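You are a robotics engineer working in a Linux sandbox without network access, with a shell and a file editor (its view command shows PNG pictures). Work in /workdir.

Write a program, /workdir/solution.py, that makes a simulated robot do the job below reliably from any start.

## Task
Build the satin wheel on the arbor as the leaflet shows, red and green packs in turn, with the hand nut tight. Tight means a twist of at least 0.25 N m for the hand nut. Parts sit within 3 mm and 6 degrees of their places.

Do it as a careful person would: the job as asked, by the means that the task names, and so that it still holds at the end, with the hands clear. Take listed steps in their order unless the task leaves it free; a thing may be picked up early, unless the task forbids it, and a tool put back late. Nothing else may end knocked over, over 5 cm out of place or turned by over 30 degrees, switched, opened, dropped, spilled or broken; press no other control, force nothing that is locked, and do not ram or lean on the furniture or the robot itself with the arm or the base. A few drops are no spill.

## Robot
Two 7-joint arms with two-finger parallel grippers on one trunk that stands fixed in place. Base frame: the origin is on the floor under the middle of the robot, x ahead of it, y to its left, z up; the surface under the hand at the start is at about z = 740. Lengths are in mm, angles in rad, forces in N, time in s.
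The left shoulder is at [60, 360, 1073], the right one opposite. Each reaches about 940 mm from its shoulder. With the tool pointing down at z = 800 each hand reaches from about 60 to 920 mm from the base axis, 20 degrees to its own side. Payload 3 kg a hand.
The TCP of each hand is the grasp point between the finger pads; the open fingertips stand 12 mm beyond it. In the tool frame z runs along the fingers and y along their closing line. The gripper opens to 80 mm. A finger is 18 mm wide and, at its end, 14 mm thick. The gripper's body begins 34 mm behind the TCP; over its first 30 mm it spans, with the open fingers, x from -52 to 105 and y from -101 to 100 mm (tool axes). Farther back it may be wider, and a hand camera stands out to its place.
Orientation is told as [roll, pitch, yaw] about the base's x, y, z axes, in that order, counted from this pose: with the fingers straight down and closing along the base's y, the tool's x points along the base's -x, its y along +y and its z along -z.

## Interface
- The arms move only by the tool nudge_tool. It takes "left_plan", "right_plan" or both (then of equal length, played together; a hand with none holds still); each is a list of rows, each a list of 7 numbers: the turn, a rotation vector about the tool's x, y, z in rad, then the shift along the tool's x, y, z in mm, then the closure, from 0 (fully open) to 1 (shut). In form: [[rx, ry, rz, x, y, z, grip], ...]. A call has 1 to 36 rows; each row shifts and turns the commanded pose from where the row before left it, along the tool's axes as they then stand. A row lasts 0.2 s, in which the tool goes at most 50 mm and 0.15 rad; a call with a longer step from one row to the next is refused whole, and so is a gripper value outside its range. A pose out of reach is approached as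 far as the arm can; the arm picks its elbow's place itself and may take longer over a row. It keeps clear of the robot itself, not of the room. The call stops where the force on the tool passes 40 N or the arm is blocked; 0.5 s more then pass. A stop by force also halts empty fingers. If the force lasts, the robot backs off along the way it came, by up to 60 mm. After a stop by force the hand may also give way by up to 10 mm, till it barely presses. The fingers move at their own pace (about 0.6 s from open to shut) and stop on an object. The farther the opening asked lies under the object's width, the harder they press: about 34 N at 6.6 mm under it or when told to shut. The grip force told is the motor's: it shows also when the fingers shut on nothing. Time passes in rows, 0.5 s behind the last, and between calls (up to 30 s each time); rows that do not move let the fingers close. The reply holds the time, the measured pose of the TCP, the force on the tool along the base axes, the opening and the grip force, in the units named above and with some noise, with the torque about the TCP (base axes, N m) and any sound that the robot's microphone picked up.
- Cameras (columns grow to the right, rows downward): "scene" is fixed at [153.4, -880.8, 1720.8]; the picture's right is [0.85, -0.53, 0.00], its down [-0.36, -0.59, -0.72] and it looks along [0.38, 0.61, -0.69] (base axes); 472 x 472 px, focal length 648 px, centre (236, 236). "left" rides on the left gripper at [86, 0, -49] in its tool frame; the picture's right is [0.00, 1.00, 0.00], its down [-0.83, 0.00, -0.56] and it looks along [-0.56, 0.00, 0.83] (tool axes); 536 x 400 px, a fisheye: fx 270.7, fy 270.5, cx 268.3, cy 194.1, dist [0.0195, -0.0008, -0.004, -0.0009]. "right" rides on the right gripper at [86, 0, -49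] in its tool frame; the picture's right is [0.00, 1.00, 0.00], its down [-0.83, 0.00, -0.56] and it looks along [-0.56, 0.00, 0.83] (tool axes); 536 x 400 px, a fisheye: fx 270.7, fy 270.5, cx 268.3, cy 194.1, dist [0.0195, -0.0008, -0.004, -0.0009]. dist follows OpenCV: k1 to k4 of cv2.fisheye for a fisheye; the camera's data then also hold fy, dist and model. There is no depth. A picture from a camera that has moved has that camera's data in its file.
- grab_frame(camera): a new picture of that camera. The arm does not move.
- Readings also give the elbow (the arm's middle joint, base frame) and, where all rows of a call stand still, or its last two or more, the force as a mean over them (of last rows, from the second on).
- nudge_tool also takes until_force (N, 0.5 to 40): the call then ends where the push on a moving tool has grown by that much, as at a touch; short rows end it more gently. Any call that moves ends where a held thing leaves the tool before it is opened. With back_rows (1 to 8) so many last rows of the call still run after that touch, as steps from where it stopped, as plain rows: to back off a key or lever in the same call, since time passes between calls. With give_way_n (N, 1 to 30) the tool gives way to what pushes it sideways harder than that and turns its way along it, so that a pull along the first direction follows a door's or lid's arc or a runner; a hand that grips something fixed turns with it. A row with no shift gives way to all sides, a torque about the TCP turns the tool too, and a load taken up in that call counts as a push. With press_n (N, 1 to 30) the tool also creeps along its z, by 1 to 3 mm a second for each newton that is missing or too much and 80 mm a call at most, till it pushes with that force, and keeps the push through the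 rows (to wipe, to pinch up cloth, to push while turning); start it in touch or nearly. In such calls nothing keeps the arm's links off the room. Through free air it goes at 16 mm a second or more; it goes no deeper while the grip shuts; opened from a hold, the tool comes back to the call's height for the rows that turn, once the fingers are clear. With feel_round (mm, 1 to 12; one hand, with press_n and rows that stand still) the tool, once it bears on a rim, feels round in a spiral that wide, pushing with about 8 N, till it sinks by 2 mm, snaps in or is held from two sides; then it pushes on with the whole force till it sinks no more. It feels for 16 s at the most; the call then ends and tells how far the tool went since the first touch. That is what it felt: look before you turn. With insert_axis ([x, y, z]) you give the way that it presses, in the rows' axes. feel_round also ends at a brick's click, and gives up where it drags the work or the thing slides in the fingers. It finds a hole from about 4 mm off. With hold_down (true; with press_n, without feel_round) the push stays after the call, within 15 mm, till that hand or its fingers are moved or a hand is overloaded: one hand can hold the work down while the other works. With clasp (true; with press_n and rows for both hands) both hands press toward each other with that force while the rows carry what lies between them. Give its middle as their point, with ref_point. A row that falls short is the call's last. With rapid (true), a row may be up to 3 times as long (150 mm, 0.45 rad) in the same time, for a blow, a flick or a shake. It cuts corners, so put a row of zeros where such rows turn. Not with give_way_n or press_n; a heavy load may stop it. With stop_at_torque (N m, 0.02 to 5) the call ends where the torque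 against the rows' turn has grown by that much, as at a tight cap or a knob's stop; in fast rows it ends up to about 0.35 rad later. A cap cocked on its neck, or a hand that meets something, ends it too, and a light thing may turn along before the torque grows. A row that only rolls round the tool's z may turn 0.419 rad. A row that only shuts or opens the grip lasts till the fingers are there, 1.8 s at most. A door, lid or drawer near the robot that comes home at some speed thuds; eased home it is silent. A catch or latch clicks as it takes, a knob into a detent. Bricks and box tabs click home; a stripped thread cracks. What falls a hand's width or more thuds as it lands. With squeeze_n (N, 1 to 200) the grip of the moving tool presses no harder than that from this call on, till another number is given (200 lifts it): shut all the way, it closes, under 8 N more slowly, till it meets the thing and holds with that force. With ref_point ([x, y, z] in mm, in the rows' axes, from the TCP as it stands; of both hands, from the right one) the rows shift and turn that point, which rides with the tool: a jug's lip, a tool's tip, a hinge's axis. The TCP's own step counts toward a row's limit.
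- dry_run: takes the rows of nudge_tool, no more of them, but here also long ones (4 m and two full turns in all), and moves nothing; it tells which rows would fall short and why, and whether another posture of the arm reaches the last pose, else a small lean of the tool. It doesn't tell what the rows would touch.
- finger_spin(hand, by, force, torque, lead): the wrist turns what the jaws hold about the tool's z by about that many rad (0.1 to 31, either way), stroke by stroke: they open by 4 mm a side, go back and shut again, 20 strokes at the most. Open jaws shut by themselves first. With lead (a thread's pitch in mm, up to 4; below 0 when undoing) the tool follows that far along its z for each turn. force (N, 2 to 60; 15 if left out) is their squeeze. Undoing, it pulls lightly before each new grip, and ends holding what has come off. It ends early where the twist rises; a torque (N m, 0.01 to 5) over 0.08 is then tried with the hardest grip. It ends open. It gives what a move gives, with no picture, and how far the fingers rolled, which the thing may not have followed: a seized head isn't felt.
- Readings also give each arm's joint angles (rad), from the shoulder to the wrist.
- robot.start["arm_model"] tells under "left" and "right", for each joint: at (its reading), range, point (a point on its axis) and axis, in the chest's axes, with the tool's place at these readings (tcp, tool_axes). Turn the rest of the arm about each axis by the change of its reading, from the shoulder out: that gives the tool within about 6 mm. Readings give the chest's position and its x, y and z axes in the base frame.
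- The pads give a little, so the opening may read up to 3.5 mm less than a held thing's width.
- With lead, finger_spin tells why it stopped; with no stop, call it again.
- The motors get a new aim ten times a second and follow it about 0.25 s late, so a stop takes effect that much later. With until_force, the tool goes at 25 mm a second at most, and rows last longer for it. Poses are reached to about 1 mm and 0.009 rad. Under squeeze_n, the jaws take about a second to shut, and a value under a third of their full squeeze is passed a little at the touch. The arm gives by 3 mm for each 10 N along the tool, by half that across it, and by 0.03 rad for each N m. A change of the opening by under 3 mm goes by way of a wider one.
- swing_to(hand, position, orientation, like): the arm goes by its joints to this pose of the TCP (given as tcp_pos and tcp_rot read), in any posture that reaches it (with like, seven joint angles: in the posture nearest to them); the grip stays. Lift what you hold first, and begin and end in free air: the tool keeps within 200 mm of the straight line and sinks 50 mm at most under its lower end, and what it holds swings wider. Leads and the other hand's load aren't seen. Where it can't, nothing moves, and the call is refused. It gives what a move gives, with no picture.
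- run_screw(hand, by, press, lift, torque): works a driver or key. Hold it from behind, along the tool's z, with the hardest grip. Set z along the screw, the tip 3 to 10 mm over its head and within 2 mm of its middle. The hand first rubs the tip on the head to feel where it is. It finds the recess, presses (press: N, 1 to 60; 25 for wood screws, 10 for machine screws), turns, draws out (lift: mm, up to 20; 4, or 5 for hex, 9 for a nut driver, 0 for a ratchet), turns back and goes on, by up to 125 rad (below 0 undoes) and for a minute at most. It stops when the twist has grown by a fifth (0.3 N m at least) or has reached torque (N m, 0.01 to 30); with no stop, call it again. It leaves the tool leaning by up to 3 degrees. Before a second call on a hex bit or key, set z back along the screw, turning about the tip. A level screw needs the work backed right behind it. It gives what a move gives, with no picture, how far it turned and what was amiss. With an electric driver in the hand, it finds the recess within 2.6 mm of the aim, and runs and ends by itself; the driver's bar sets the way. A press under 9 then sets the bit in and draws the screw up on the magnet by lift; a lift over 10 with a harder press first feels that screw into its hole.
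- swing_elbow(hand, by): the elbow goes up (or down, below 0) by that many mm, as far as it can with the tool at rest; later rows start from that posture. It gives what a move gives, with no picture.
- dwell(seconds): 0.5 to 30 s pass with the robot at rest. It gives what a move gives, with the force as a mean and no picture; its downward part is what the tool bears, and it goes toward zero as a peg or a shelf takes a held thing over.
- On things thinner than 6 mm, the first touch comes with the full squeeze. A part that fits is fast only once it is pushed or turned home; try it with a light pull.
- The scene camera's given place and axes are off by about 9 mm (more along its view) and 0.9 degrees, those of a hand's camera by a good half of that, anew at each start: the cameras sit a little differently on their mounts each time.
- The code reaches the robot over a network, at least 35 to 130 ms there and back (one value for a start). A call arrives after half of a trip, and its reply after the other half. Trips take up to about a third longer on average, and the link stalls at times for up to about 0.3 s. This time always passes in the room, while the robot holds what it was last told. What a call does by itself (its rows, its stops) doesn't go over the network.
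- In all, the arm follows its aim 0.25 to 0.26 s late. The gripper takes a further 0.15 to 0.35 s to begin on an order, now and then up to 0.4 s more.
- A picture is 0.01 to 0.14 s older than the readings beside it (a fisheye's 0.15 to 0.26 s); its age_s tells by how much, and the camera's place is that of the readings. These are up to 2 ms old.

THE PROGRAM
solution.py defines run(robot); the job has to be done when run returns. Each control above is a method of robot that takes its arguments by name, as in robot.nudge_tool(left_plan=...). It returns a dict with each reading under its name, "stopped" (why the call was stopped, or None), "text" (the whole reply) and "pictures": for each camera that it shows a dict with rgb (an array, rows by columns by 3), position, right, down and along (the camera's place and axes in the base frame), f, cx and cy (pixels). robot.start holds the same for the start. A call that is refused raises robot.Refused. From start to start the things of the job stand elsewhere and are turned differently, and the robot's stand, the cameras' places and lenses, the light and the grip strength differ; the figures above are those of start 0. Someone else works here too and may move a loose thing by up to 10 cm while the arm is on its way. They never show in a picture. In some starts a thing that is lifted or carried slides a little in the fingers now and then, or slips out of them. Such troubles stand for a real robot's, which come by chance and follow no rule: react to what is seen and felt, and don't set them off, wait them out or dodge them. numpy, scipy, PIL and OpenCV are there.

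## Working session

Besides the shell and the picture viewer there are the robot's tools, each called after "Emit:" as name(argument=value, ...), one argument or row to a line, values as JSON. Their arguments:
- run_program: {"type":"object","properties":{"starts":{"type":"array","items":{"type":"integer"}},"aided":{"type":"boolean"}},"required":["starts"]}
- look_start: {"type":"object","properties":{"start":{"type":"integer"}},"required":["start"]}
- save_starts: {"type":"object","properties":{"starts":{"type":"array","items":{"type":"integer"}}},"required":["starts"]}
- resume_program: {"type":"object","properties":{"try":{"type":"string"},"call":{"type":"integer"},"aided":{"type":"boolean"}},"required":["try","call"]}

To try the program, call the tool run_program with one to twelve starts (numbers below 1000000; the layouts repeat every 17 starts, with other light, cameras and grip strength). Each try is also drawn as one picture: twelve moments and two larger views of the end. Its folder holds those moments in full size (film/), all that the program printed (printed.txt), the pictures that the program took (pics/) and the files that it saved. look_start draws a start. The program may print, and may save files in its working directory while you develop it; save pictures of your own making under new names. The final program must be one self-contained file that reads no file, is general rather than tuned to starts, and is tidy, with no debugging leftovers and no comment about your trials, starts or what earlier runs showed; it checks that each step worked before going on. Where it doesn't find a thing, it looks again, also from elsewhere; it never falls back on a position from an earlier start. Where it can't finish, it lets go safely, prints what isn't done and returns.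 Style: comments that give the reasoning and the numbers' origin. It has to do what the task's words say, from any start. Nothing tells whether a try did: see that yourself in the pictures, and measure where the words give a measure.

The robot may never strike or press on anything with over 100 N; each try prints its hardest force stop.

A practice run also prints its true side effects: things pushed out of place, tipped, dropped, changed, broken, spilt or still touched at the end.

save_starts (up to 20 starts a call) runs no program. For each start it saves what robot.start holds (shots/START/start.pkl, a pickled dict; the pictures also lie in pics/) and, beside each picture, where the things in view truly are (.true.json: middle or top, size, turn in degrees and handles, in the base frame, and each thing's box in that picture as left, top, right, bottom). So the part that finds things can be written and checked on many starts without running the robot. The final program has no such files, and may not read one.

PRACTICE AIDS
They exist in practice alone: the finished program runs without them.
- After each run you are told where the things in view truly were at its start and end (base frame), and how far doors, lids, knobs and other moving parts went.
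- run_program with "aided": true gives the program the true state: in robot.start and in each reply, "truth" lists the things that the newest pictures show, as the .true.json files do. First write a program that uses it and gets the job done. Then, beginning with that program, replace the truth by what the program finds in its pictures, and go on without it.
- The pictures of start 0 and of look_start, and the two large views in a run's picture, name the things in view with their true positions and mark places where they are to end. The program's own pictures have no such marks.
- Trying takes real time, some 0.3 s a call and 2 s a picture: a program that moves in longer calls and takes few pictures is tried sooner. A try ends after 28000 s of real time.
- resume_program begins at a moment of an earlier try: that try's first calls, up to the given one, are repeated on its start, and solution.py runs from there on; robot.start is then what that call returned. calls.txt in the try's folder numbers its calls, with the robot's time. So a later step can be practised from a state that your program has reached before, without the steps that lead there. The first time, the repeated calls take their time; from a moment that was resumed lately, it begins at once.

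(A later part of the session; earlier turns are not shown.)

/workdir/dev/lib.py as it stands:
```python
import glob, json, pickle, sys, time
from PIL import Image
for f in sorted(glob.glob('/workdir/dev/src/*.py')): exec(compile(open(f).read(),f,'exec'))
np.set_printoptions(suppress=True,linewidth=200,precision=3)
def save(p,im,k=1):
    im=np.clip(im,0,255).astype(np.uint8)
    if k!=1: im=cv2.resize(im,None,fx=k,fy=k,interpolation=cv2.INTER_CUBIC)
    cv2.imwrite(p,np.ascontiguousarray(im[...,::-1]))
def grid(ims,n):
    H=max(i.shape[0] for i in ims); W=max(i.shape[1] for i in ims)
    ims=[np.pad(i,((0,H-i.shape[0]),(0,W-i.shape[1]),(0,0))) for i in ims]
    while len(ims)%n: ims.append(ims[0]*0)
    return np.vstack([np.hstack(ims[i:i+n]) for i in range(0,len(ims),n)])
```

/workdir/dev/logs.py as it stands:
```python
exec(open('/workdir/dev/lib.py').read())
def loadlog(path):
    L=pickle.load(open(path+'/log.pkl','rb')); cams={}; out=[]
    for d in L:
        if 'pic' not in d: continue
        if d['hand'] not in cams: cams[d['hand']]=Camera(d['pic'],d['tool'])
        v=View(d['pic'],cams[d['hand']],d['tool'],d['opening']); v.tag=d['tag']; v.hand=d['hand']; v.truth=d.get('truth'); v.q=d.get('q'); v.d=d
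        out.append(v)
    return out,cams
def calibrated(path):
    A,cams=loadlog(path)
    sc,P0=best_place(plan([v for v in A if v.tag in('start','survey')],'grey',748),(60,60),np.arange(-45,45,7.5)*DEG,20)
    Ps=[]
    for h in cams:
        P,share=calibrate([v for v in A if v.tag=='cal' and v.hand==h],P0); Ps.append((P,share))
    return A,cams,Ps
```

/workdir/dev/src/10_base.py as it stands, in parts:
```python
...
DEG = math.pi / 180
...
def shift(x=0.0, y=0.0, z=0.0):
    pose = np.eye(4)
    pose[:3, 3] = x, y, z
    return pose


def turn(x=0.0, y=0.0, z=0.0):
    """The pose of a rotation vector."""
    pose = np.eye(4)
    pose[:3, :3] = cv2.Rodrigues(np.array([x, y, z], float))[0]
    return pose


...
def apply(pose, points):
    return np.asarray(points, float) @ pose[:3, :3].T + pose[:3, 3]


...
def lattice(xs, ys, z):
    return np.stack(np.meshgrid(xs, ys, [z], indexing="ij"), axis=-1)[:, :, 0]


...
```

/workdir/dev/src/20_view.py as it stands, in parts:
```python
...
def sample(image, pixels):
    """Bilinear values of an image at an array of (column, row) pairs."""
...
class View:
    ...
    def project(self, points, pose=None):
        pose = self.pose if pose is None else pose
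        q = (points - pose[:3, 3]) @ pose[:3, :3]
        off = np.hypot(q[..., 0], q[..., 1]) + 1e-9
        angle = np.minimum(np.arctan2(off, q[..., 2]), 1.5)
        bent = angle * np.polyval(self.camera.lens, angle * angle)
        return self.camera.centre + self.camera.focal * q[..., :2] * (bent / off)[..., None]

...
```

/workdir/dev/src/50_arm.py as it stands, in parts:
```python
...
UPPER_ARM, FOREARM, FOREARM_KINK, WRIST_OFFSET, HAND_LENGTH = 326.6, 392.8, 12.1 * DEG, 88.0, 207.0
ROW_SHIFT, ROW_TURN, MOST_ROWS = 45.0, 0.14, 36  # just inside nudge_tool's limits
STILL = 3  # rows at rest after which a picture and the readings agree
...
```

```bash
cd /workdir && sed -E 's/"(left|right) joints allow[^"]*"//; s/, \(.leaflet[^)]*\)//; s/nudge_tool //; s/\(.wheel f., \[670.0, -20.0, 790.0\][^)]*\),?//' runs/008_start0/debug.txt | grep -v 'snap hover\|snap gripped' | cut -c1-420 | sed 's/\.0,/,/g; s/\.0\]/]/g' | awk 'NR<=112' | cut -c1-230
```

```text
pick {'name': 'red fleece pack', 'centre': [473, 138, 760], 'size': [60, 16, 39], 'yaw': 17, 'tilt': 0, 'foot_top_z': [740, 779]} 13.720764189571394
1 left 136.3 [480.2, 140.5, 830.8] [0, -0.002, 0.297] F [0.3, 0.1, -0.4] M [0, 0, -0.01] w 31.6 0.1 None {} | []
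3 left 137.3 [479.7, 140.2, 779.1] [0.003, 0.002, 0.297] F [-0.1, -0.1, 0.4] M [-0.01, -0.04, -0.01] w 31.6 0.1 None {} | []
4 left 138.2 [480.2, 139.7, 770.7] [0.005, 0.002, 0.297] F [-1.2, 0.2, -0.4] M [-0.01, -0.01, -0.02] w 31.6 0.1 None {'until_force': 10} | []
5 left 139.3 [479.7, 139.8, 770.8] [0.005, 0.002, 0.297] F [0, 0.3, 0] M [-0.03, -0.01, 0] w 15.6 34.4 None {} | []
6 left 140.5 [479.7, 139.8, 770.8] [0.003, 0.002, 0.297] F [-0.3, 0.2, -0.2] M [0.02, -0.01, 0] w 15.6 33.9 None {} | []
8 left 142.2 [479.9, 138.9, 809.6] [0.002, 0, 0.299] F [-0.3, 0.7, 0.4] M [0.02, 0.01, -0.01] w 15.5 33.8 None {} | []
9 snap lifted red fleece pack [ ('slotted', [670, -20, 815], -89, 0), ('red fle', [474, 137, 799], 17, 0)]
10 left 146.4 [668.9, 35.5, 882.5] [-0.002, 0, 1.587] F [0.6, -0.3, 0.6] M [-0.01, -0.02, -0.01] w 15.5 34.1 None {} | []
11 snap over red [ ('slotted', [670, -20, 815], -89, 0), ('red fle', [669, 29, 871], 91, 0)]
12 left 147.4 [668.2, 34.5, 868.9] [-0.002, 0, 1.587] F [0.4, 0.3, 0.4] M [-0.01, 0, 0.03] w 15.5 34.4 None {} | []
13 left 148.4 [668.7, 35.3, 868.8] [-0.002, 0, 1.587] F [-0.2, -0.2, -1] M [0.02, -0.03, -0.01] w 15.5 34.1 None {} | []
14 left 149.3 [668.7, 35.4, 868.8] [-0.002, 0, 1.587] F [-0.5, -0.6, -1.1] M [-0.01, -0.02, 0.01] w 15.5 34.1 None {} | []
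15 snap mouth red [ ('slotted', [670, -20, 815], -89, 0), ('red fle', [669, 29, 858], 91, 0)]
goal [669.03603655  35.22542884 825.80058075]
16 left 150.3 [669.7, 35.2, 861.8] [0.007, 0.002, 1.592] F [-0.5, -2, 0.9] M [-0.05, -0.01, -0.03] w 15.5 33.8 None {'until_force': 8} | []
17 left 151.4 [669.7, 35.2, 861.8] [0.007, 0.002, 1.592] F [-0.2, -1.2, -0.2] M [-0.08, -0.01, -0.02] w 15.5 33.8 None {} | []
18 snap in red [ ('slotted', [670, -20, 815], -90, 0), ('red fle', [670, 29, 851], 91, 0)]
19 left 152.3 [668.6, 35.1, 855.7] [-0.005, 0.002, 1.592] F [0, -1.3, 0.7] M [-0.04, -0.02, 0.03] w 15.5 34.5 None {'until_force': 8} | []
20 left 153.5 [668.6, 35.2, 855.6] [-0.005, 0.002, 1.592] F [0.6, -3.9, -0.4] M [-0.07, -0.03, -0.01] w 15.5 34.2 None {} | []
21 snap in red [ ('slotted', [670, -20, 815], -89, 0), ('red fle', [669, 29, 844], 91, 1)]
22 left 154.7 [669.8, 35, 840.4] [0.005, -0.003, 1.584] F [0.4, -0.9, -0.3] M [-0.01, 0.03, -0.01] w 15.5 34.2 None {'until_force': 8} | []
23 left 155.8 [670, 35, 840.9] [0.003, -0.003, 1.584] F [-0.7, -0.5, 0.1] M [-0.01, 0, 0.01] w 15.5 34.1 None {} | []
24 snap in red [ ('slotted', [670, -20, 815], -89, 0), ('red fle', [670, 29, 830], 91, 0)]
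25 left 157.1 [668.4, 35.1, 825.8] [0.004, 0, 1.592] F [1.4, -1.8, 1.9] M [-0.09, -0.02, 0.02] w 15.5 33.8 None {'until_force': 8} | []
26 left 158.3 [668.4, 35.1, 825.8] [0.004, 0, 1.592] F [0.3, -2.2, 2.5] M [-0.08, 0.02, 0.02] w 15.5 33.9 None {} | []
27 snap in red [ ('slotted', [670, -20, 815], -89, 0), ('red fle', [668, 29, 815], 91, 0)]
28 left 159.6 [668.9, 36.2, 823.6] [0.004, 0, 1.592] F [0.5, 0, -0.1] M [0.03, 0, 0.01] w 23.6 0.0 None {} | []
29 left 161.3 [668.8, 35.7, 915.6] [0.004, 0, 1.592] F [0.4, 0.5, 0] M [-0.01, 0, 0.01] w 23.6 0.0 None {} | []
30 snap after red [ ('slotted', [670, -20, 815], -89, 0), ('red fle', [669, 28, 814], 91, 1)]
pick {'name': 'red fleece pack', 'centre': [550, 36, 760], 'size': [60, 16, 39], 'yaw': 14, 'tilt': 0, 'foot_top_z': [740, 779]} 13.680323705530991
31 left 165.4 [555.7, 39.7, 830.4] [0, -0.007, 0.246] F [-0.1, -0.4, 0.3] M [-0.02, -0.01, -0.01] w 31.5 0.1 None {} | []
33 left 166.4 [556.7, 36.4, 779] [0.002, 0.007, 0.246] F [0.2, 0, 0.5] M [0.01, 0.02, -0.02] w 31.5 0.0 None {} | []
34 left 167.3 [557.7, 38, 771.2] [-0.007, 0, 0.236] F [-0.5, 0.2, -0.6] M [0, 0, -0.02] w 31.5 0.0 None {'until_force': 10} | []
35 left 168.5 [557.2, 38.2, 771.2] [-0.004, -0.004, 0.237] F [-0.1, -0.3, -0.4] M [0.07, 0.04, 0] w 15.2 33.7 None {} | []
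36 left 169.6 [557.3, 38.2, 771.2] [-0.004, -0.004, 0.237] F [-0.4, 0, -0.1] M [-0.02, -0.04, 0.01] w 15.2 33.7 None {} | []
38 left 171.3 [557.5, 37.3, 811.1] [-0.004, -0.004, 0.237] F [-0.1, -0.3, -0.5] M [-0.01, 0.04, -0.01] w 15.2 34.4 None {} | []
39 snap lifted red fleece pack [ ('slotted', [670, -20, 815], -89, 0), ('red fle', [669, 28, 814], 91, 1), ('red fle', [550, 36, 800], 14, 0)]
40 left 178.5 [614.4, -21.9, 881.2] [-0.002, 0.002, -3.119] F [0.1, -0.3, 0.3] M [-0.04, 0.03, 0.02] w 15.2 33.6 None {} | []
41 snap over red [ ('slotted', [670, -20, 815], -89, 0), ('red fle', [669, 28, 814], 91, 1), ('red fle', [622, -22, 870], -178, 1)]
42 left 179.6 [614.3, -22, 869.4] [-0.002, 0.002, -3.121] F [0.1, 0.4, 0.4] M [0, 0.04, 0.06] w 15.2 34.1 None {} | []
43 left 180.5 [614.3, -22, 869.4] [-0.002, 0.002, -3.121] F [0.6, 0, -0.4] M [0.02, 0.01, 0] w 15.2 34.3 None {} | []
44 snap mouth red [ ('slotted', [670, -20, 815], -89, 0), ('red fle', [669, 28, 814], 91, 1), ('red fle', [622, -22, 858], -178, 1)]
goal [614.10902025 -21.77570254 826.1990387 ]
45 left 181.7 [614.2, -22.1, 866.1] [0.005, -0.003, -3.13] F [0, -0.6, 0.6] M [0.01, -0.01, -0.02] w 15.2 34.7 stopped in row 1 (left hand): the force on the tool changed by as much as was asked; the commanded pose now lies on the
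46 left 182.9 [614.2, -22.1, 866.1] [0.005, -0.003, -3.13] F [-0.1, 0.4, 0.2] M [0.02, -0.02, -0.02] w 15.2 34.3 None {} | []
47 snap in red [ ('slotted', [670, -20, 815], -89, 0), ('red fle', [669, 28, 814], 91, 1), ('red fle', [622, -22, 855], -179, 1)]
48 left 188.0 [614.4, -20.9, 825.6] [-0.002, 0.016, -3.124] F [-0.6, 1.2, 1.9] M [0.02, -0.01, 0.02] w 15.2 33.5 stopped in row 2 (left hand): it sank and bears again, or is held from two sides; the commanded pose is now the measu
49 left 189.1 [614.4, -21.2, 825.6] [-0.002, 0.016, -3.124] F [0.1, 0, 0.6] M [0.05, 0.02, -0.01] w 15.2 33.8 None {} | []
50 snap felt [ ('slotted', [670, -20, 815], -89, 0), ('red fle', [669, 28, 814], 91, 1), ('red fle', [622, -21, 814], -179, 1)]
51 left 191.4 [618.7, -40.7, 825.6] [-0.004, 0.01, -2.777] F [-0.7, -0.5, -0.6] M [-0.02, 0.02, -0.02] w 15.2 34.2 None {'until_force': 10} | []
52 snap turned [ ('slotted', [670, -20, 815], -69, 0), ('red fle', [653, 24, 814], 111, 2), ('red fle', [626, -38, 814], -159, 1)]
53 left 193.0 [618.7, -40.7, 825.6] [-0.004, 0.01, -2.777] F [0.7, 0.2, -0.8] M [0, -0.01, -0.01] w 23.4 0.1 None {} | []
54 left 194.6 [618.4, -40.3, 915.2] [-0.004, 0.01, -2.777] F [0.2, 0, -0.7] M [-0.01, 0, 0] w 23.4 0.0 None {} | []
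55 snap after red [ ('slotted', [670, -20, 815], -69, 0), ('red fle', [653, 24, 814], 111, 2), ('red fle', [626, -38, 814], -159, 1)]
pick {'name': 'green fleece pack', 'centre': [475, -254, 760], 'size': [60, 16, 39], 'yaw': 98, 'tilt': 0, 'foot_top_z': [740, 779]} 14.055742211769742
56 right 199.7 [473.6, -246.7, 831] [0.002, 0.003, 1.709] F [-0.5, -0.8, -0.6] M [0.01, 0.02, -0.01] w 31.7 0.0 None {} | []
58 right 200.9 [473.2, -247.4, 779] [-0.002, -0.003, 1.709] F [-0.2, 0, 0.7] M [0, -0.02, -0.01] w 31.7 0.1 None {} | []
59 right 201.7 [474.5, -247, 771] [-0.002, -0.003, 1.709] F [0.2, 0.4, -0.6] M [0.02, -0.04, -0.02] w 31.7 0.1 None {'until_force': 10} | []
60 right 203.1 [474.4, -247.4, 771] [0.002, 0.002, 1.715] F [0.2, -0.7, -0.5] M [0.02, -0.01, 0.02] w 15.6 33.7 None {} | []
61 right 204.3 [474.4, -247.3, 771] [0.002, 0.002, 1.715] F [0.1, 0.2, -1.1] M [0.02, 0.03, 0] w 15.6 33.9 None {} | []
63 right 205.9 [474.3, -247.1, 811.3] [0.002, 0.002, 1.715] F [-0.1, 0.3, -0.2] M [-0.02, 0, 0.03] w 15.6 34.2 None {} | []
64 snap lifted green fleece pack [ ('slotted', [670, -20, 815], -69, 0), ('red fle', [653, 24, 814], 111, 2), ('red fle', [626, -38, 814], -159, 1), ('green f', [475, -253, 800], 98, 0)]
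65 right 208.6 [533.2, -188.6, 935.5] [-0.001, -0.004, 2.567] F [-0.6, -0.1, -1.1] M [0.05, 0.02, -0.02] w 15.6 33.9 None {} | ['right hand out of reach, approached as far as the arm can: row 10 (row 10: the arm would meet the oth
66 snap over green [ ('slotted', [670, -20, 815], -69, 0), ('red fle', [653, 24, 814], 111, 2), ('red fle', [626, -38, 814], -159, 1), ('green f', [539, -192, 924], 147, 0)]
67 right 209.5 [533, -188.7, 935.5] [-0.001, -0.004, 2.565] F [-1.1, -0.4, -0.9] M [-0.01, 0.02, -0.02] w 15.6 34.6 None {} | ['right hand out of reach, approached as far as the arm can: row 1 (row 1: the arm would meet the other 
68 right 210.2 [533, -188.7, 935.5] [-0.001, -0.004, 2.565] F [-0.2, 0.3, -0.7] M [0, 0, 0.01] w 15.6 33.7 None {} | ['right hand out of reach, approached as far as the arm can: row 1 (row 1: the arm would meet the other arm; shor
69 right 211.0 [533, -188.7, 935.5] [-0.001, -0.004, 2.565] F [0.1, 1, 0.1] M [0, 0.01, 0.03] w 15.6 33.9 None {} | ['right hand out of reach, approached as far as the arm can: row 1 (row 1: the arm would meet the other arm; short
70 right 211.8 [533, -188.7, 935.5] [-0.001, -0.004, 2.565] F [-0.3, 0.4, -0.4] M [-0.02, 0.03, -0.01] w 15.6 33.8 None {} | ['right hand out of reach, approached as far as the arm can: row 1 (row 1: the arm would meet the other a
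71 right 212.5 [533, -188.7, 935.5] [-0.001, -0.004, 2.565] F [-1, -0.8, 0.2] M [-0.02, 0.01, -0.02] w 15.6 34.1 None {} | ['right hand out of reach, approached as far as the arm can: row 1 (row 1: the arm would meet the other arm
72 right 213.5 [533, -188.7, 935.5] [-0.001, -0.004, 2.565] F [0.3, 0.1, -0.3] M [0.04, -0.03, -0.02] w 15.6 34.0 None {} | []
73 snap mouth green [ ('slotted', [670, -20, 815], -69, 0), ('red fle', [653, 24, 814], 111, 2), ('red fle', [626, -38, 814], -159, 1), ('green f', [538, -192, 924], 147, 0)]
goal [649.08434252 -70.9110852  826.00010752]
74 right 214.3 [533, -188.7, 935.5] [-0.001, -0.004, 2.565] F [0, -0.3, -0.4] M [0.02, -0.01, -0.03] w 15.6 34.0 None {'until_force': 8} | ['right hand out of reach, approached as far as the arm can: row 1 (row 1: the arm would me
75 right 215.5 [533, -188.7, 935.4] [-0.001, -0.004, 2.565] F [-0.2, 0.4, -0.5] M [0, -0.02, 0.01] w 15.6 34.2 None {} | []
76 snap in green [ ('slotted', [670, -20, 815], -69, 0), ('red fle', [653, 24, 814], 111, 2), ('red fle', [626, -38, 814], -159, 1), ('green f', [538, -192, 924], 147, 0)]
77 right 216.4 [533, -188.7, 935.5] [-0.001, -0.004, 2.565] F [0.4, -0.6, -0.2] M [-0.01, -0.02, -0.02] w 15.6 33.7 None {'until_force': 8} | ['right hand out of reach, approached as far as the arm can: row 1 (row 1: the arm would
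78 right 217.5 [533, -188.7, 935.5] [-0.001, -0.004, 2.565] F [0.3, -0.9, -0.8] M [-0.02, -0.01, 0] w 15.6 34.0 None {} | []
79 snap in green [ ('slotted', [670, -20, 815], -69, 0), ('red fle', [653, 24, 814], 111, 2), ('red fle', [626, -38, 814], -159, 1), ('green f', [538, -192, 924], 147, 0)]
80 right 218.4 [533, -188.7, 935.5] [-0.001, -0.004, 2.565] F [-0.2, 0, 0] M [-0.02, -0.02, -0.01] w 15.6 34.1 None {'until_force': 8} | ['right hand out of reach, approached as far as the arm can: row 1 (row 1: the arm would meet
81 right 219.5 [533, -188.7, 935.5] [-0.001, -0.004, 2.565] F [0, -0.6, 0.3] M [0.02, -0.03, 0.03] w 15.6 33.7 None {} | []
82 snap in green [ ('slotted', [670, -20, 815], -69, 0), ('red fle', [653, 24, 814], 111, 2), ('red fle', [626, -38, 814], -159, 1), ('green f', [538, -192, 924], 147, 0)]
83 right 220.4 [533, -188.7, 935.4] [-0.001, -0.004, 2.565] F [0.7, -0.7, -0.4] M [0, 0.02, 0.01] w 15.6 34.0 None {'until_force': 8} | ['right hand out of reach, approached as far as the arm can: row 1 (row 1: the arm would meet 
84 right 221.5 [533, -188.7, 935.5] [-0.001, -0.004, 2.565] F [-0.4, 0.8, -0.1] M [0, 0, -0.03] w 15.6 33.9 None {} | []
85 snap in green [ ('slotted', [670, -20, 815], -69, 0), ('red fle', [653, 24, 814], 111, 2), ('red fle', [626, -38, 814], -159, 1), ('green f', [538, -192, 924], 147, 0)]
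86 right 222.8 [533.1, -188.7, 935.5] [-0.002, -0.004, 2.574] F [0.5, 0.6, 0.1] M [0.02, -0.02, 0.01] w 23.8 0.0 None {} | [, 'heard: thud']
87 right 224.1 [533.1, -188.9, 914.5] [-0.002, -0.004, 2.574] F [0.5, 1, 0.3] M [0.01, 0.01, -0.03] w 23.8 0.1 None {} | []
88 snap after green [ ('slotted', [670, -20, 815], -69, 0), ('red fle', [653, 24, 814], 111, 2), ('red fle', [626, -38, 814], -159, 1)]
89 right 229.6 [458.7, -519.4, 1050.6] [-0.003, -0.001, -0.002] F [-0.7, 0.5, -0.4] M [-0.01, 0, -0.02] w 23.8 0.1 None {} | []
90 left 235.2 [457.6, 520.1, 1048.8] [-0.003, -0.007, 0.004] F [-0.5, 1.1, -0.6] M [-0.02, -0.02, -0.05] w 23.4 0.1 None {} | []
pick {'name': 'wheel flange', 'centre': [788, 371, 745], 'size': [58, 58, 10], 'yaw': 77, 'tilt': 0, 'foot_top_z': [740, 750]} 14.73440383026354
91 left 239.6 [788.1, 372.1, 811.6] [0, 0.003, -0.749] F [0.4, 0.4, -0.5] M [-0.03, 0.02, 0.02] w 73.9 0.0 None {} | []
93 left 240.6 [788.5, 369.6, 761.3] [0, 0.003, -0.751] F [-0.2, -0.1, -0.2] M [-0.01, -0.02, 0.02] w 73.9 0.2 None {} | []
94 left 241.5 [787.5, 371.7, 753.8] [0.002, -0.005, -0.75] F [0.1, 0, -0.3] M [-0.01, -0.01, 0] w 73.9 0.1 None {'until_force': 10} | []
95 left 243.0 [787.3, 371.3, 753.9] [0.004, -0.005, -0.749] F [0.1, 0.7, 0.9] M [-0.04, 0.04, 0] w 57.1 33.9 None {} | []
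96 left 244.2 [787.3, 371.3, 753.9] [0.004, -0.005, -0.749] F [0.1, 0.2, 1] M [0, 0.02, 0] w 57.1 33.6 None {} | []
98 left 245.8 [787, 371.7, 794] [0.004, -0.005, -0.749] F [-0.5, -0.3, -1.7] M [-0.01, 0.04, -0.01] w 57.1 34.0 None {} | []
99 snap lifted wheel flange [('wheel f', [787, 371, 785], 78, 0),  ('slotted', [670, -20, 815], -69, 0), ('red fle', [653, 24, 814], 111, 2), ('red fle', [626, -38, 814], -159, 1)]
100 left 250.1 [668.4, -19.5, 898.9] [-0.002, -0.001, -0.529] F [-0.1, -0.1, -1.8] M [0.03, 0, -0.01] w 57.1 34.1 None {} | []
101 left 251.0 [669, -20, 899.4] [0.007, -0.002, -0.52] F [0.5, 0.1, -0.8] M [-0.02, -0.04, 0] w 57.1 33.9 None {} | []
102 snap over flange [('wheel f', [669, -20, 890], 91, 0),  ('slotted', [670, -20, 815], -69, 0), ('red fle', [653, 24, 814], 111, 2), ('red fle', [626, -38, 814], -159, 1)]
103 left 253.7 [669.6, -19.9, 849.2] [0.005, -0.011, -0.52] F [0.4, 1, -1.1] M [0, 0.06, -0.01] w 57.1 34.0 None {'until_force': 10} | []
104 left 254.8 [669.5, -20, 849.2] [0.005, -0.009, -0.52] F [-0.1, 0.1, -1.1] M [0, -0.01, -0.04] w 57.1 34.3 None {} | []
105 snap on flange [('wheel f', [670, -20, 840], 91, 0),  ('slotted', [670, -20, 815], -69, 0), ('red fle', [653, 24, 814], 111, 2), ('red fle', [626, -38, 814], -159, 1)]
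106 left 256.1 [669.5, -20, 849.2] [0.005, -0.011, -0.52] F [0.6, 0.2, 0.5] M [0.01, 0.02, -0.01] w 68.2 0.1 None {} | []
107 left 257.3 [669.5, -20, 849.2] [0.005, -0.009, -0.52] F [0.3, -0.8, 0.3] M [0.04, 0.02, -0.03] w 68.2 0.1 None {} | []
108 snap released flange [('wheel f', [670, -20, 840], 91, 0),  ('slotted', [670, -20, 815], -69, 0), ('red fle', [653, 24, 814], 111, 2), ('red fle', [626, -38, 814], -159, 1)]
109 left 258.9 [669.8, -19.3, 914.8] [0.005, -0.009, -0.52] F [0.6, 0.6, 0] M [0.01, 0, 0] w 68.2 0.1 None {} | []
110 snap after flange [('wheel f', [670, -20, 840], 91, 0),  ('slotted', [670, -20, 815], -69, 0), ('red fle', [653, 24, 814], 111, 2), ('red fle', [626, -38, 814], -159, 1)]
111 left 263.3 [460.3, 520.2, 1050.4] [-0.004, -0.002, -0.002] F [0.4, 0.1, 0.7] M [0, -0.03, 0] w 68.2 0.1 None {} | []
pick {'name': 'brass collar', 'centre': [510, -103, 746], 'size': [32, 32, 12], 'yaw': -57, 'tilt': 0, 'foot_top_z': [740, 752]} 14.95722317109754
112 left 268.6 [510.3, -101.5, 810] [-0.005, 0.007, -1.255] F [-0.4, 0.4, 0.3] M [-0.01, 0.05, -0.01] w 47.8 0.1 None {} | []
```

```bash
cd /workdir && tail -n 22 runs/008_start0/debug.txt | sed -E 's/"(left|right) joints allow[^"]*"//' | grep -v snap | cut -c1-600; python3 - <<'EOF'
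exec(open('dev/logs.py').read())
A,c=loadlog('runs/008_start0')
V=[v for v in A if v.tag not in('start','survey','cal')][14:]
print([(i,v.tag) for i,v in enumerate(V)])
save('viz/a.png',grid([V[i].rgb*1.2 for i in (0,1,3,4,6,8,9,10,13,14,19,20,21,22,23,24)],4))
save('viz/b.png',grid([v.rgb*1.2 for v in V[-20:]],5),0.8)
EOF
```

```text
145 nudge_tool right 308.5 [671.8, -19.4, 906.5] [-0.002, 0.003, 1.051] F [1.1, -0.2, -2.1] M [-0.02, 0.01, -0.01] w 41.3 34.1 None {} | []
146 nudge_tool right 309.5 [669.0, -19.1, 907.5] [-0.002, -0.005, 1.051] F [-0.3, 0.1, -1.2] M [-0.01, 0.0, 0.01] w 41.3 34.2 None {} | []
147 nudge_tool right 310.5 [670.6, -19.6, 907.5] [0.001, 0.0, 1.058] F [0.0, 0.3, -0.9] M [0.0, 0.01, -0.01] w 41.3 34.0 None {} | []
148 nudge_tool right 311.4 [669.0, -19.7, 907.3] [0.003, 0.0, 1.058] F [-0.2, -0.5, -0.5] M [0.01, 0.01, -0.02] w 41.3 33.8 None {} | []
149 nudge_tool right 312.4 [670.4, -19.8, 908.2] [0.004, 0.0, 1.049] F [0.5, -0.2, -0.7] M [0.0, 0.01, 0.01] w 41.3 33.6 None {} | []
151 nudge_tool right 313.7 [669.8, -19.4, 891.0] [-0.002, -0.005, 1.056] F [-0.3, -0.4, -0.5] M [0.01, 0.01, -0.01] w 41.3 34.9 None {'until_force': 5} | []
152 nudge_tool right 314.9 [669.8, -19.5, 890.8] [-0.002, -0.003, 1.056] F [0.6, 0.5, -0.7] M [-0.01, 0.01, 0.0] w 41.3 33.8 None {} | []
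154 finger_spin right 384.8 [670.0, -20.3, 884.6] [0.002, 0.002, -1.736] F [0.3, -0.7, -0.4] M [0.02, -0.03, -0.02] w 63.6 0.0 None {'hand': 'right', 'by': 31, 'lead': 1.75, 'torque': 0.4} | ['fingers rolled: 18.5', 'strokes: 7']
155 nudge_tool right 386.0 [670.0, -20.3, 884.6] [0.002, 0.002, -1.736] F [-0.9, -0.8, 0.1] M [0.02, -0.04, -0.01] w 63.6 0.1 None {} | []
157 finger_spin right 453.9 [670.0, -19.9, 880.5] [0.0, -0.011, -1.742] F [0.0, 1.1, 0.8] M [-0.02, 0.0, 0.06] w 63.6 0.0 None {'hand': 'right', 'by': 31, 'lead': 1.75, 'torque': 0.4} | ['fingers rolled: 15.708', 'strokes: 6']
158 nudge_tool right 455.1 [670.0, -19.9, 880.5] [0.0, -0.011, -1.742] F [-0.2, 0.4, 0.7] M [0.0, 0.03, -0.01] w 63.6 0.0 None {} | []
160 finger_spin right 494.1 [670.0, -19.7, 880.2] [-0.002, 0.005, 1.467] F [0.0, -0.5, 0.6] M [0.01, -0.01, -0.03] w 62.7 0.0 the twist at the wrist rose to the torque asked for {'hand': 'right', 'by': 31, 'lead': 1.75, 'torque': 0.4} | ['fingers rolled: 3.648', 'strokes: 4', 'stopped: the twist at the wrist rose to the torque asked for']
161 nudge_tool right 495.2 [670.0, -19.7, 880.2] [-0.002, 0.005, 1.467] F [0.6, -0.3, -0.8] M [0.0, 0.01, 0.0] w 62.7 0.0 None {} | []
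163 nudge_tool right 496.7 [670.1, -20.0, 915.2] [-0.002, 0.005, 1.467] F [-0.1, -0.1, -0.2] M [0.01, -0.03, -0.04] w 62.7 0.0 None {} | []
165 nudge_tool right 500.9 [460.0, -521.3, 1050.6] [-0.002, 0.0, 0.0] F [0.1, 0.0, -0.1] M [-0.01, 0.0, 0.01] w 62.7 0.1 None {} | []
[(0, 'hover red fleece pack'), (1, 'gripped red fleece pack'), (2, 'lifted red fleece pack'), (3, 'over red'), (4, 'mouth red'), (5, 'in red'), (6, 'in red'), (7, 'in red'), (8, 'in red'), (9, 'after red'), (10, 'hover red fleece pack'), (11, 'gripped red fleece pack'), (12, 'lifted red fleece pack'), (13, 'over red'), (14, 'mouth red'), (15, 'in red'), (16, 'felt'), (17, 'turned'), (18, 'after red'), (19, 'hover green fleece pack'), (20, 'gripped green fleece pack'), (21, 'lifted green fleece pack'), (22, 'over green'), (23, 'mouth green'), (24, 'in green'), (25, 'in green'), (26, 'in green'), (27, 'in green'), (28, 'after green'), (29, 'hover wheel flange'), (30, 'gripped wheel flange'), (31, 'lifted wheel flange'), (32, 'over flange'), (33, 'on flange'), (34, 'released flange'), (35, 'after flange'), (36, 'hover brass collar'), (37, 'gripped brass collar'), (38, 'lifted brass collar'), (39, 'over collar'), (40, 'on collar'), (41, 'released collar'), (42, 'after collar'), (43, 'hover hand nut'), (44, 'gripped hand nut'), (45, 'lifted hand nut'), (46, 'over nut'), (47, 'on nut'), (48, 'spun'), (49, 'spun'), (50, 'spun'), (51, 'after nut')]
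```

View /workdir/viz/a.png

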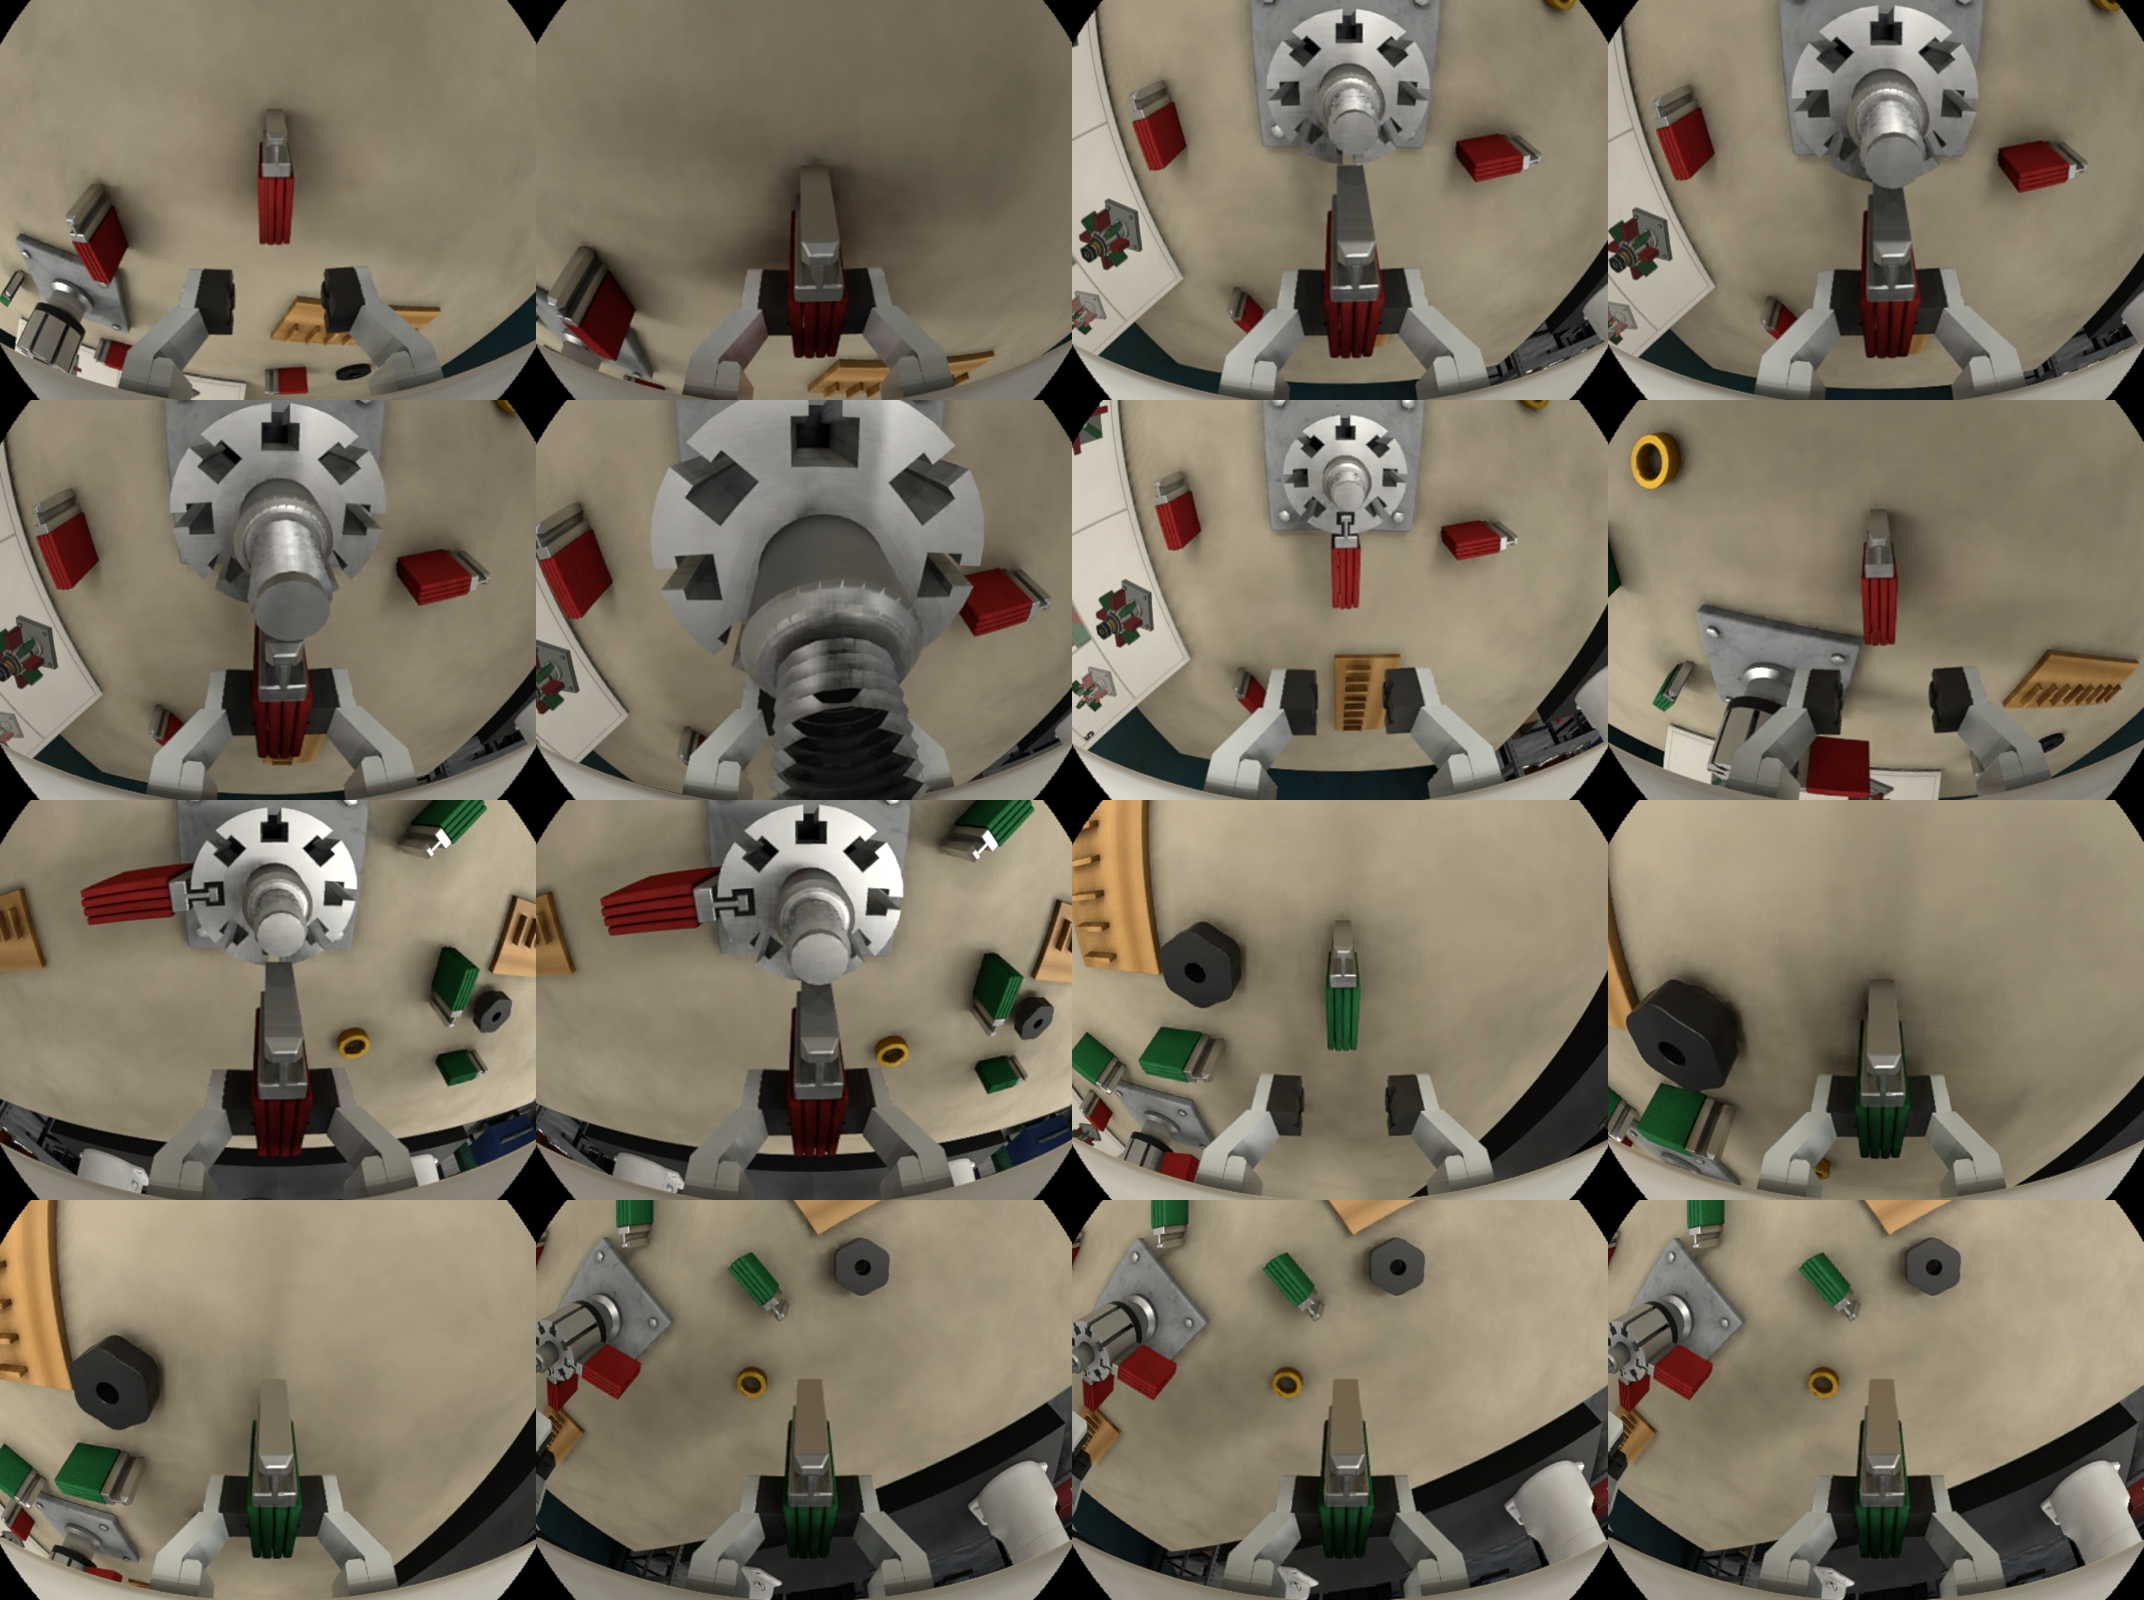

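```bash
cd /workdir && cat > dev/ortho.py <<'EOF'
exec(open('dev/logs.py').read())
def ortho(v,pose,xs,ys,k=12,gain=1.3):
    X=np.arange(xs[0],xs[1],1/k); Y=np.arange(ys[0],ys[1],1/k)
    im=sample(v.rgb,v.project(apply(pose,lattice(X,Y,0)))).transpose(1,0,2)*gain
    im=np.clip(im,0,255).astype(np.uint8).copy()
    for x in range(int(np.ceil(xs[0]/5))*5,int(xs[1]),5):
        c=int((x-xs[0])*k); im[::4,c]=(0,255,255); cv2.putText(im,str(x),(c+2,12),0,0.4,(255,255,0))
    for y in range(int(np.ceil(ys[0]/5))*5,int(ys[1]),5):
        c=int((y-ys[0])*k); im[c,::4]=(0,255,255); cv2.putText(im,str(y),(2,c-2),0,0.4,(255,255,0))
    return im
EOF
python3 - <<'EOF'
exec(open('dev/ortho.py').read())
A,c,Ps=calibrated('runs/008_start0'); print(Ps[0][0][:3,3],Ps[1][0][:3,3])
V=[v for v in A if v.tag not in('start','survey','cal')][14:]
P=shift(670,-20,740)
ims=[ortho(V[9],P@shift(z=95)@turn(z=91*DEG),(-32,84),(-32,32),10),
ortho(V[8],P@shift(z=95)@turn(z=91*DEG),(-32,32),(-32,32),10),
ortho(V[0],shift(473,138,779)@turn(z=17*DEG),(-40,40),(-14,14),14),
ortho(V[19],shift(475,-254,779)@turn(z=98*DEG),(-40,40),(-14,14),14),
ortho(V[43],shift(555,-255,766)@turn(z=89*DEG),(-30,30),(-30,30),10,2),
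ortho(V[36],shift(510,-103,752),(-20,20),(-20,20),14)]
save('viz/a.png',grid(ims,2))
save('viz/b.png',grid([V[i].rgb[120:380,140:420]*1.5 for i in (2,21,31,32,38,39,43,45,46,47,50,51)],4),1.8)
print([t for v in A for t in (v.truth or []) if t['name']=='leaflet'][0])
EOF
```

```text
[670.021 -19.921 740.   ] [670.06  -19.947 740.   ]
{'name': 'leaflet', 'centre': [967.0, 7.0, 873.0], 'size': [420.0, 193.0, 265.0], 'yaw': -90.0, 'tilt': 0, 'foot_top_z': [740.0, 1005.0]}
```

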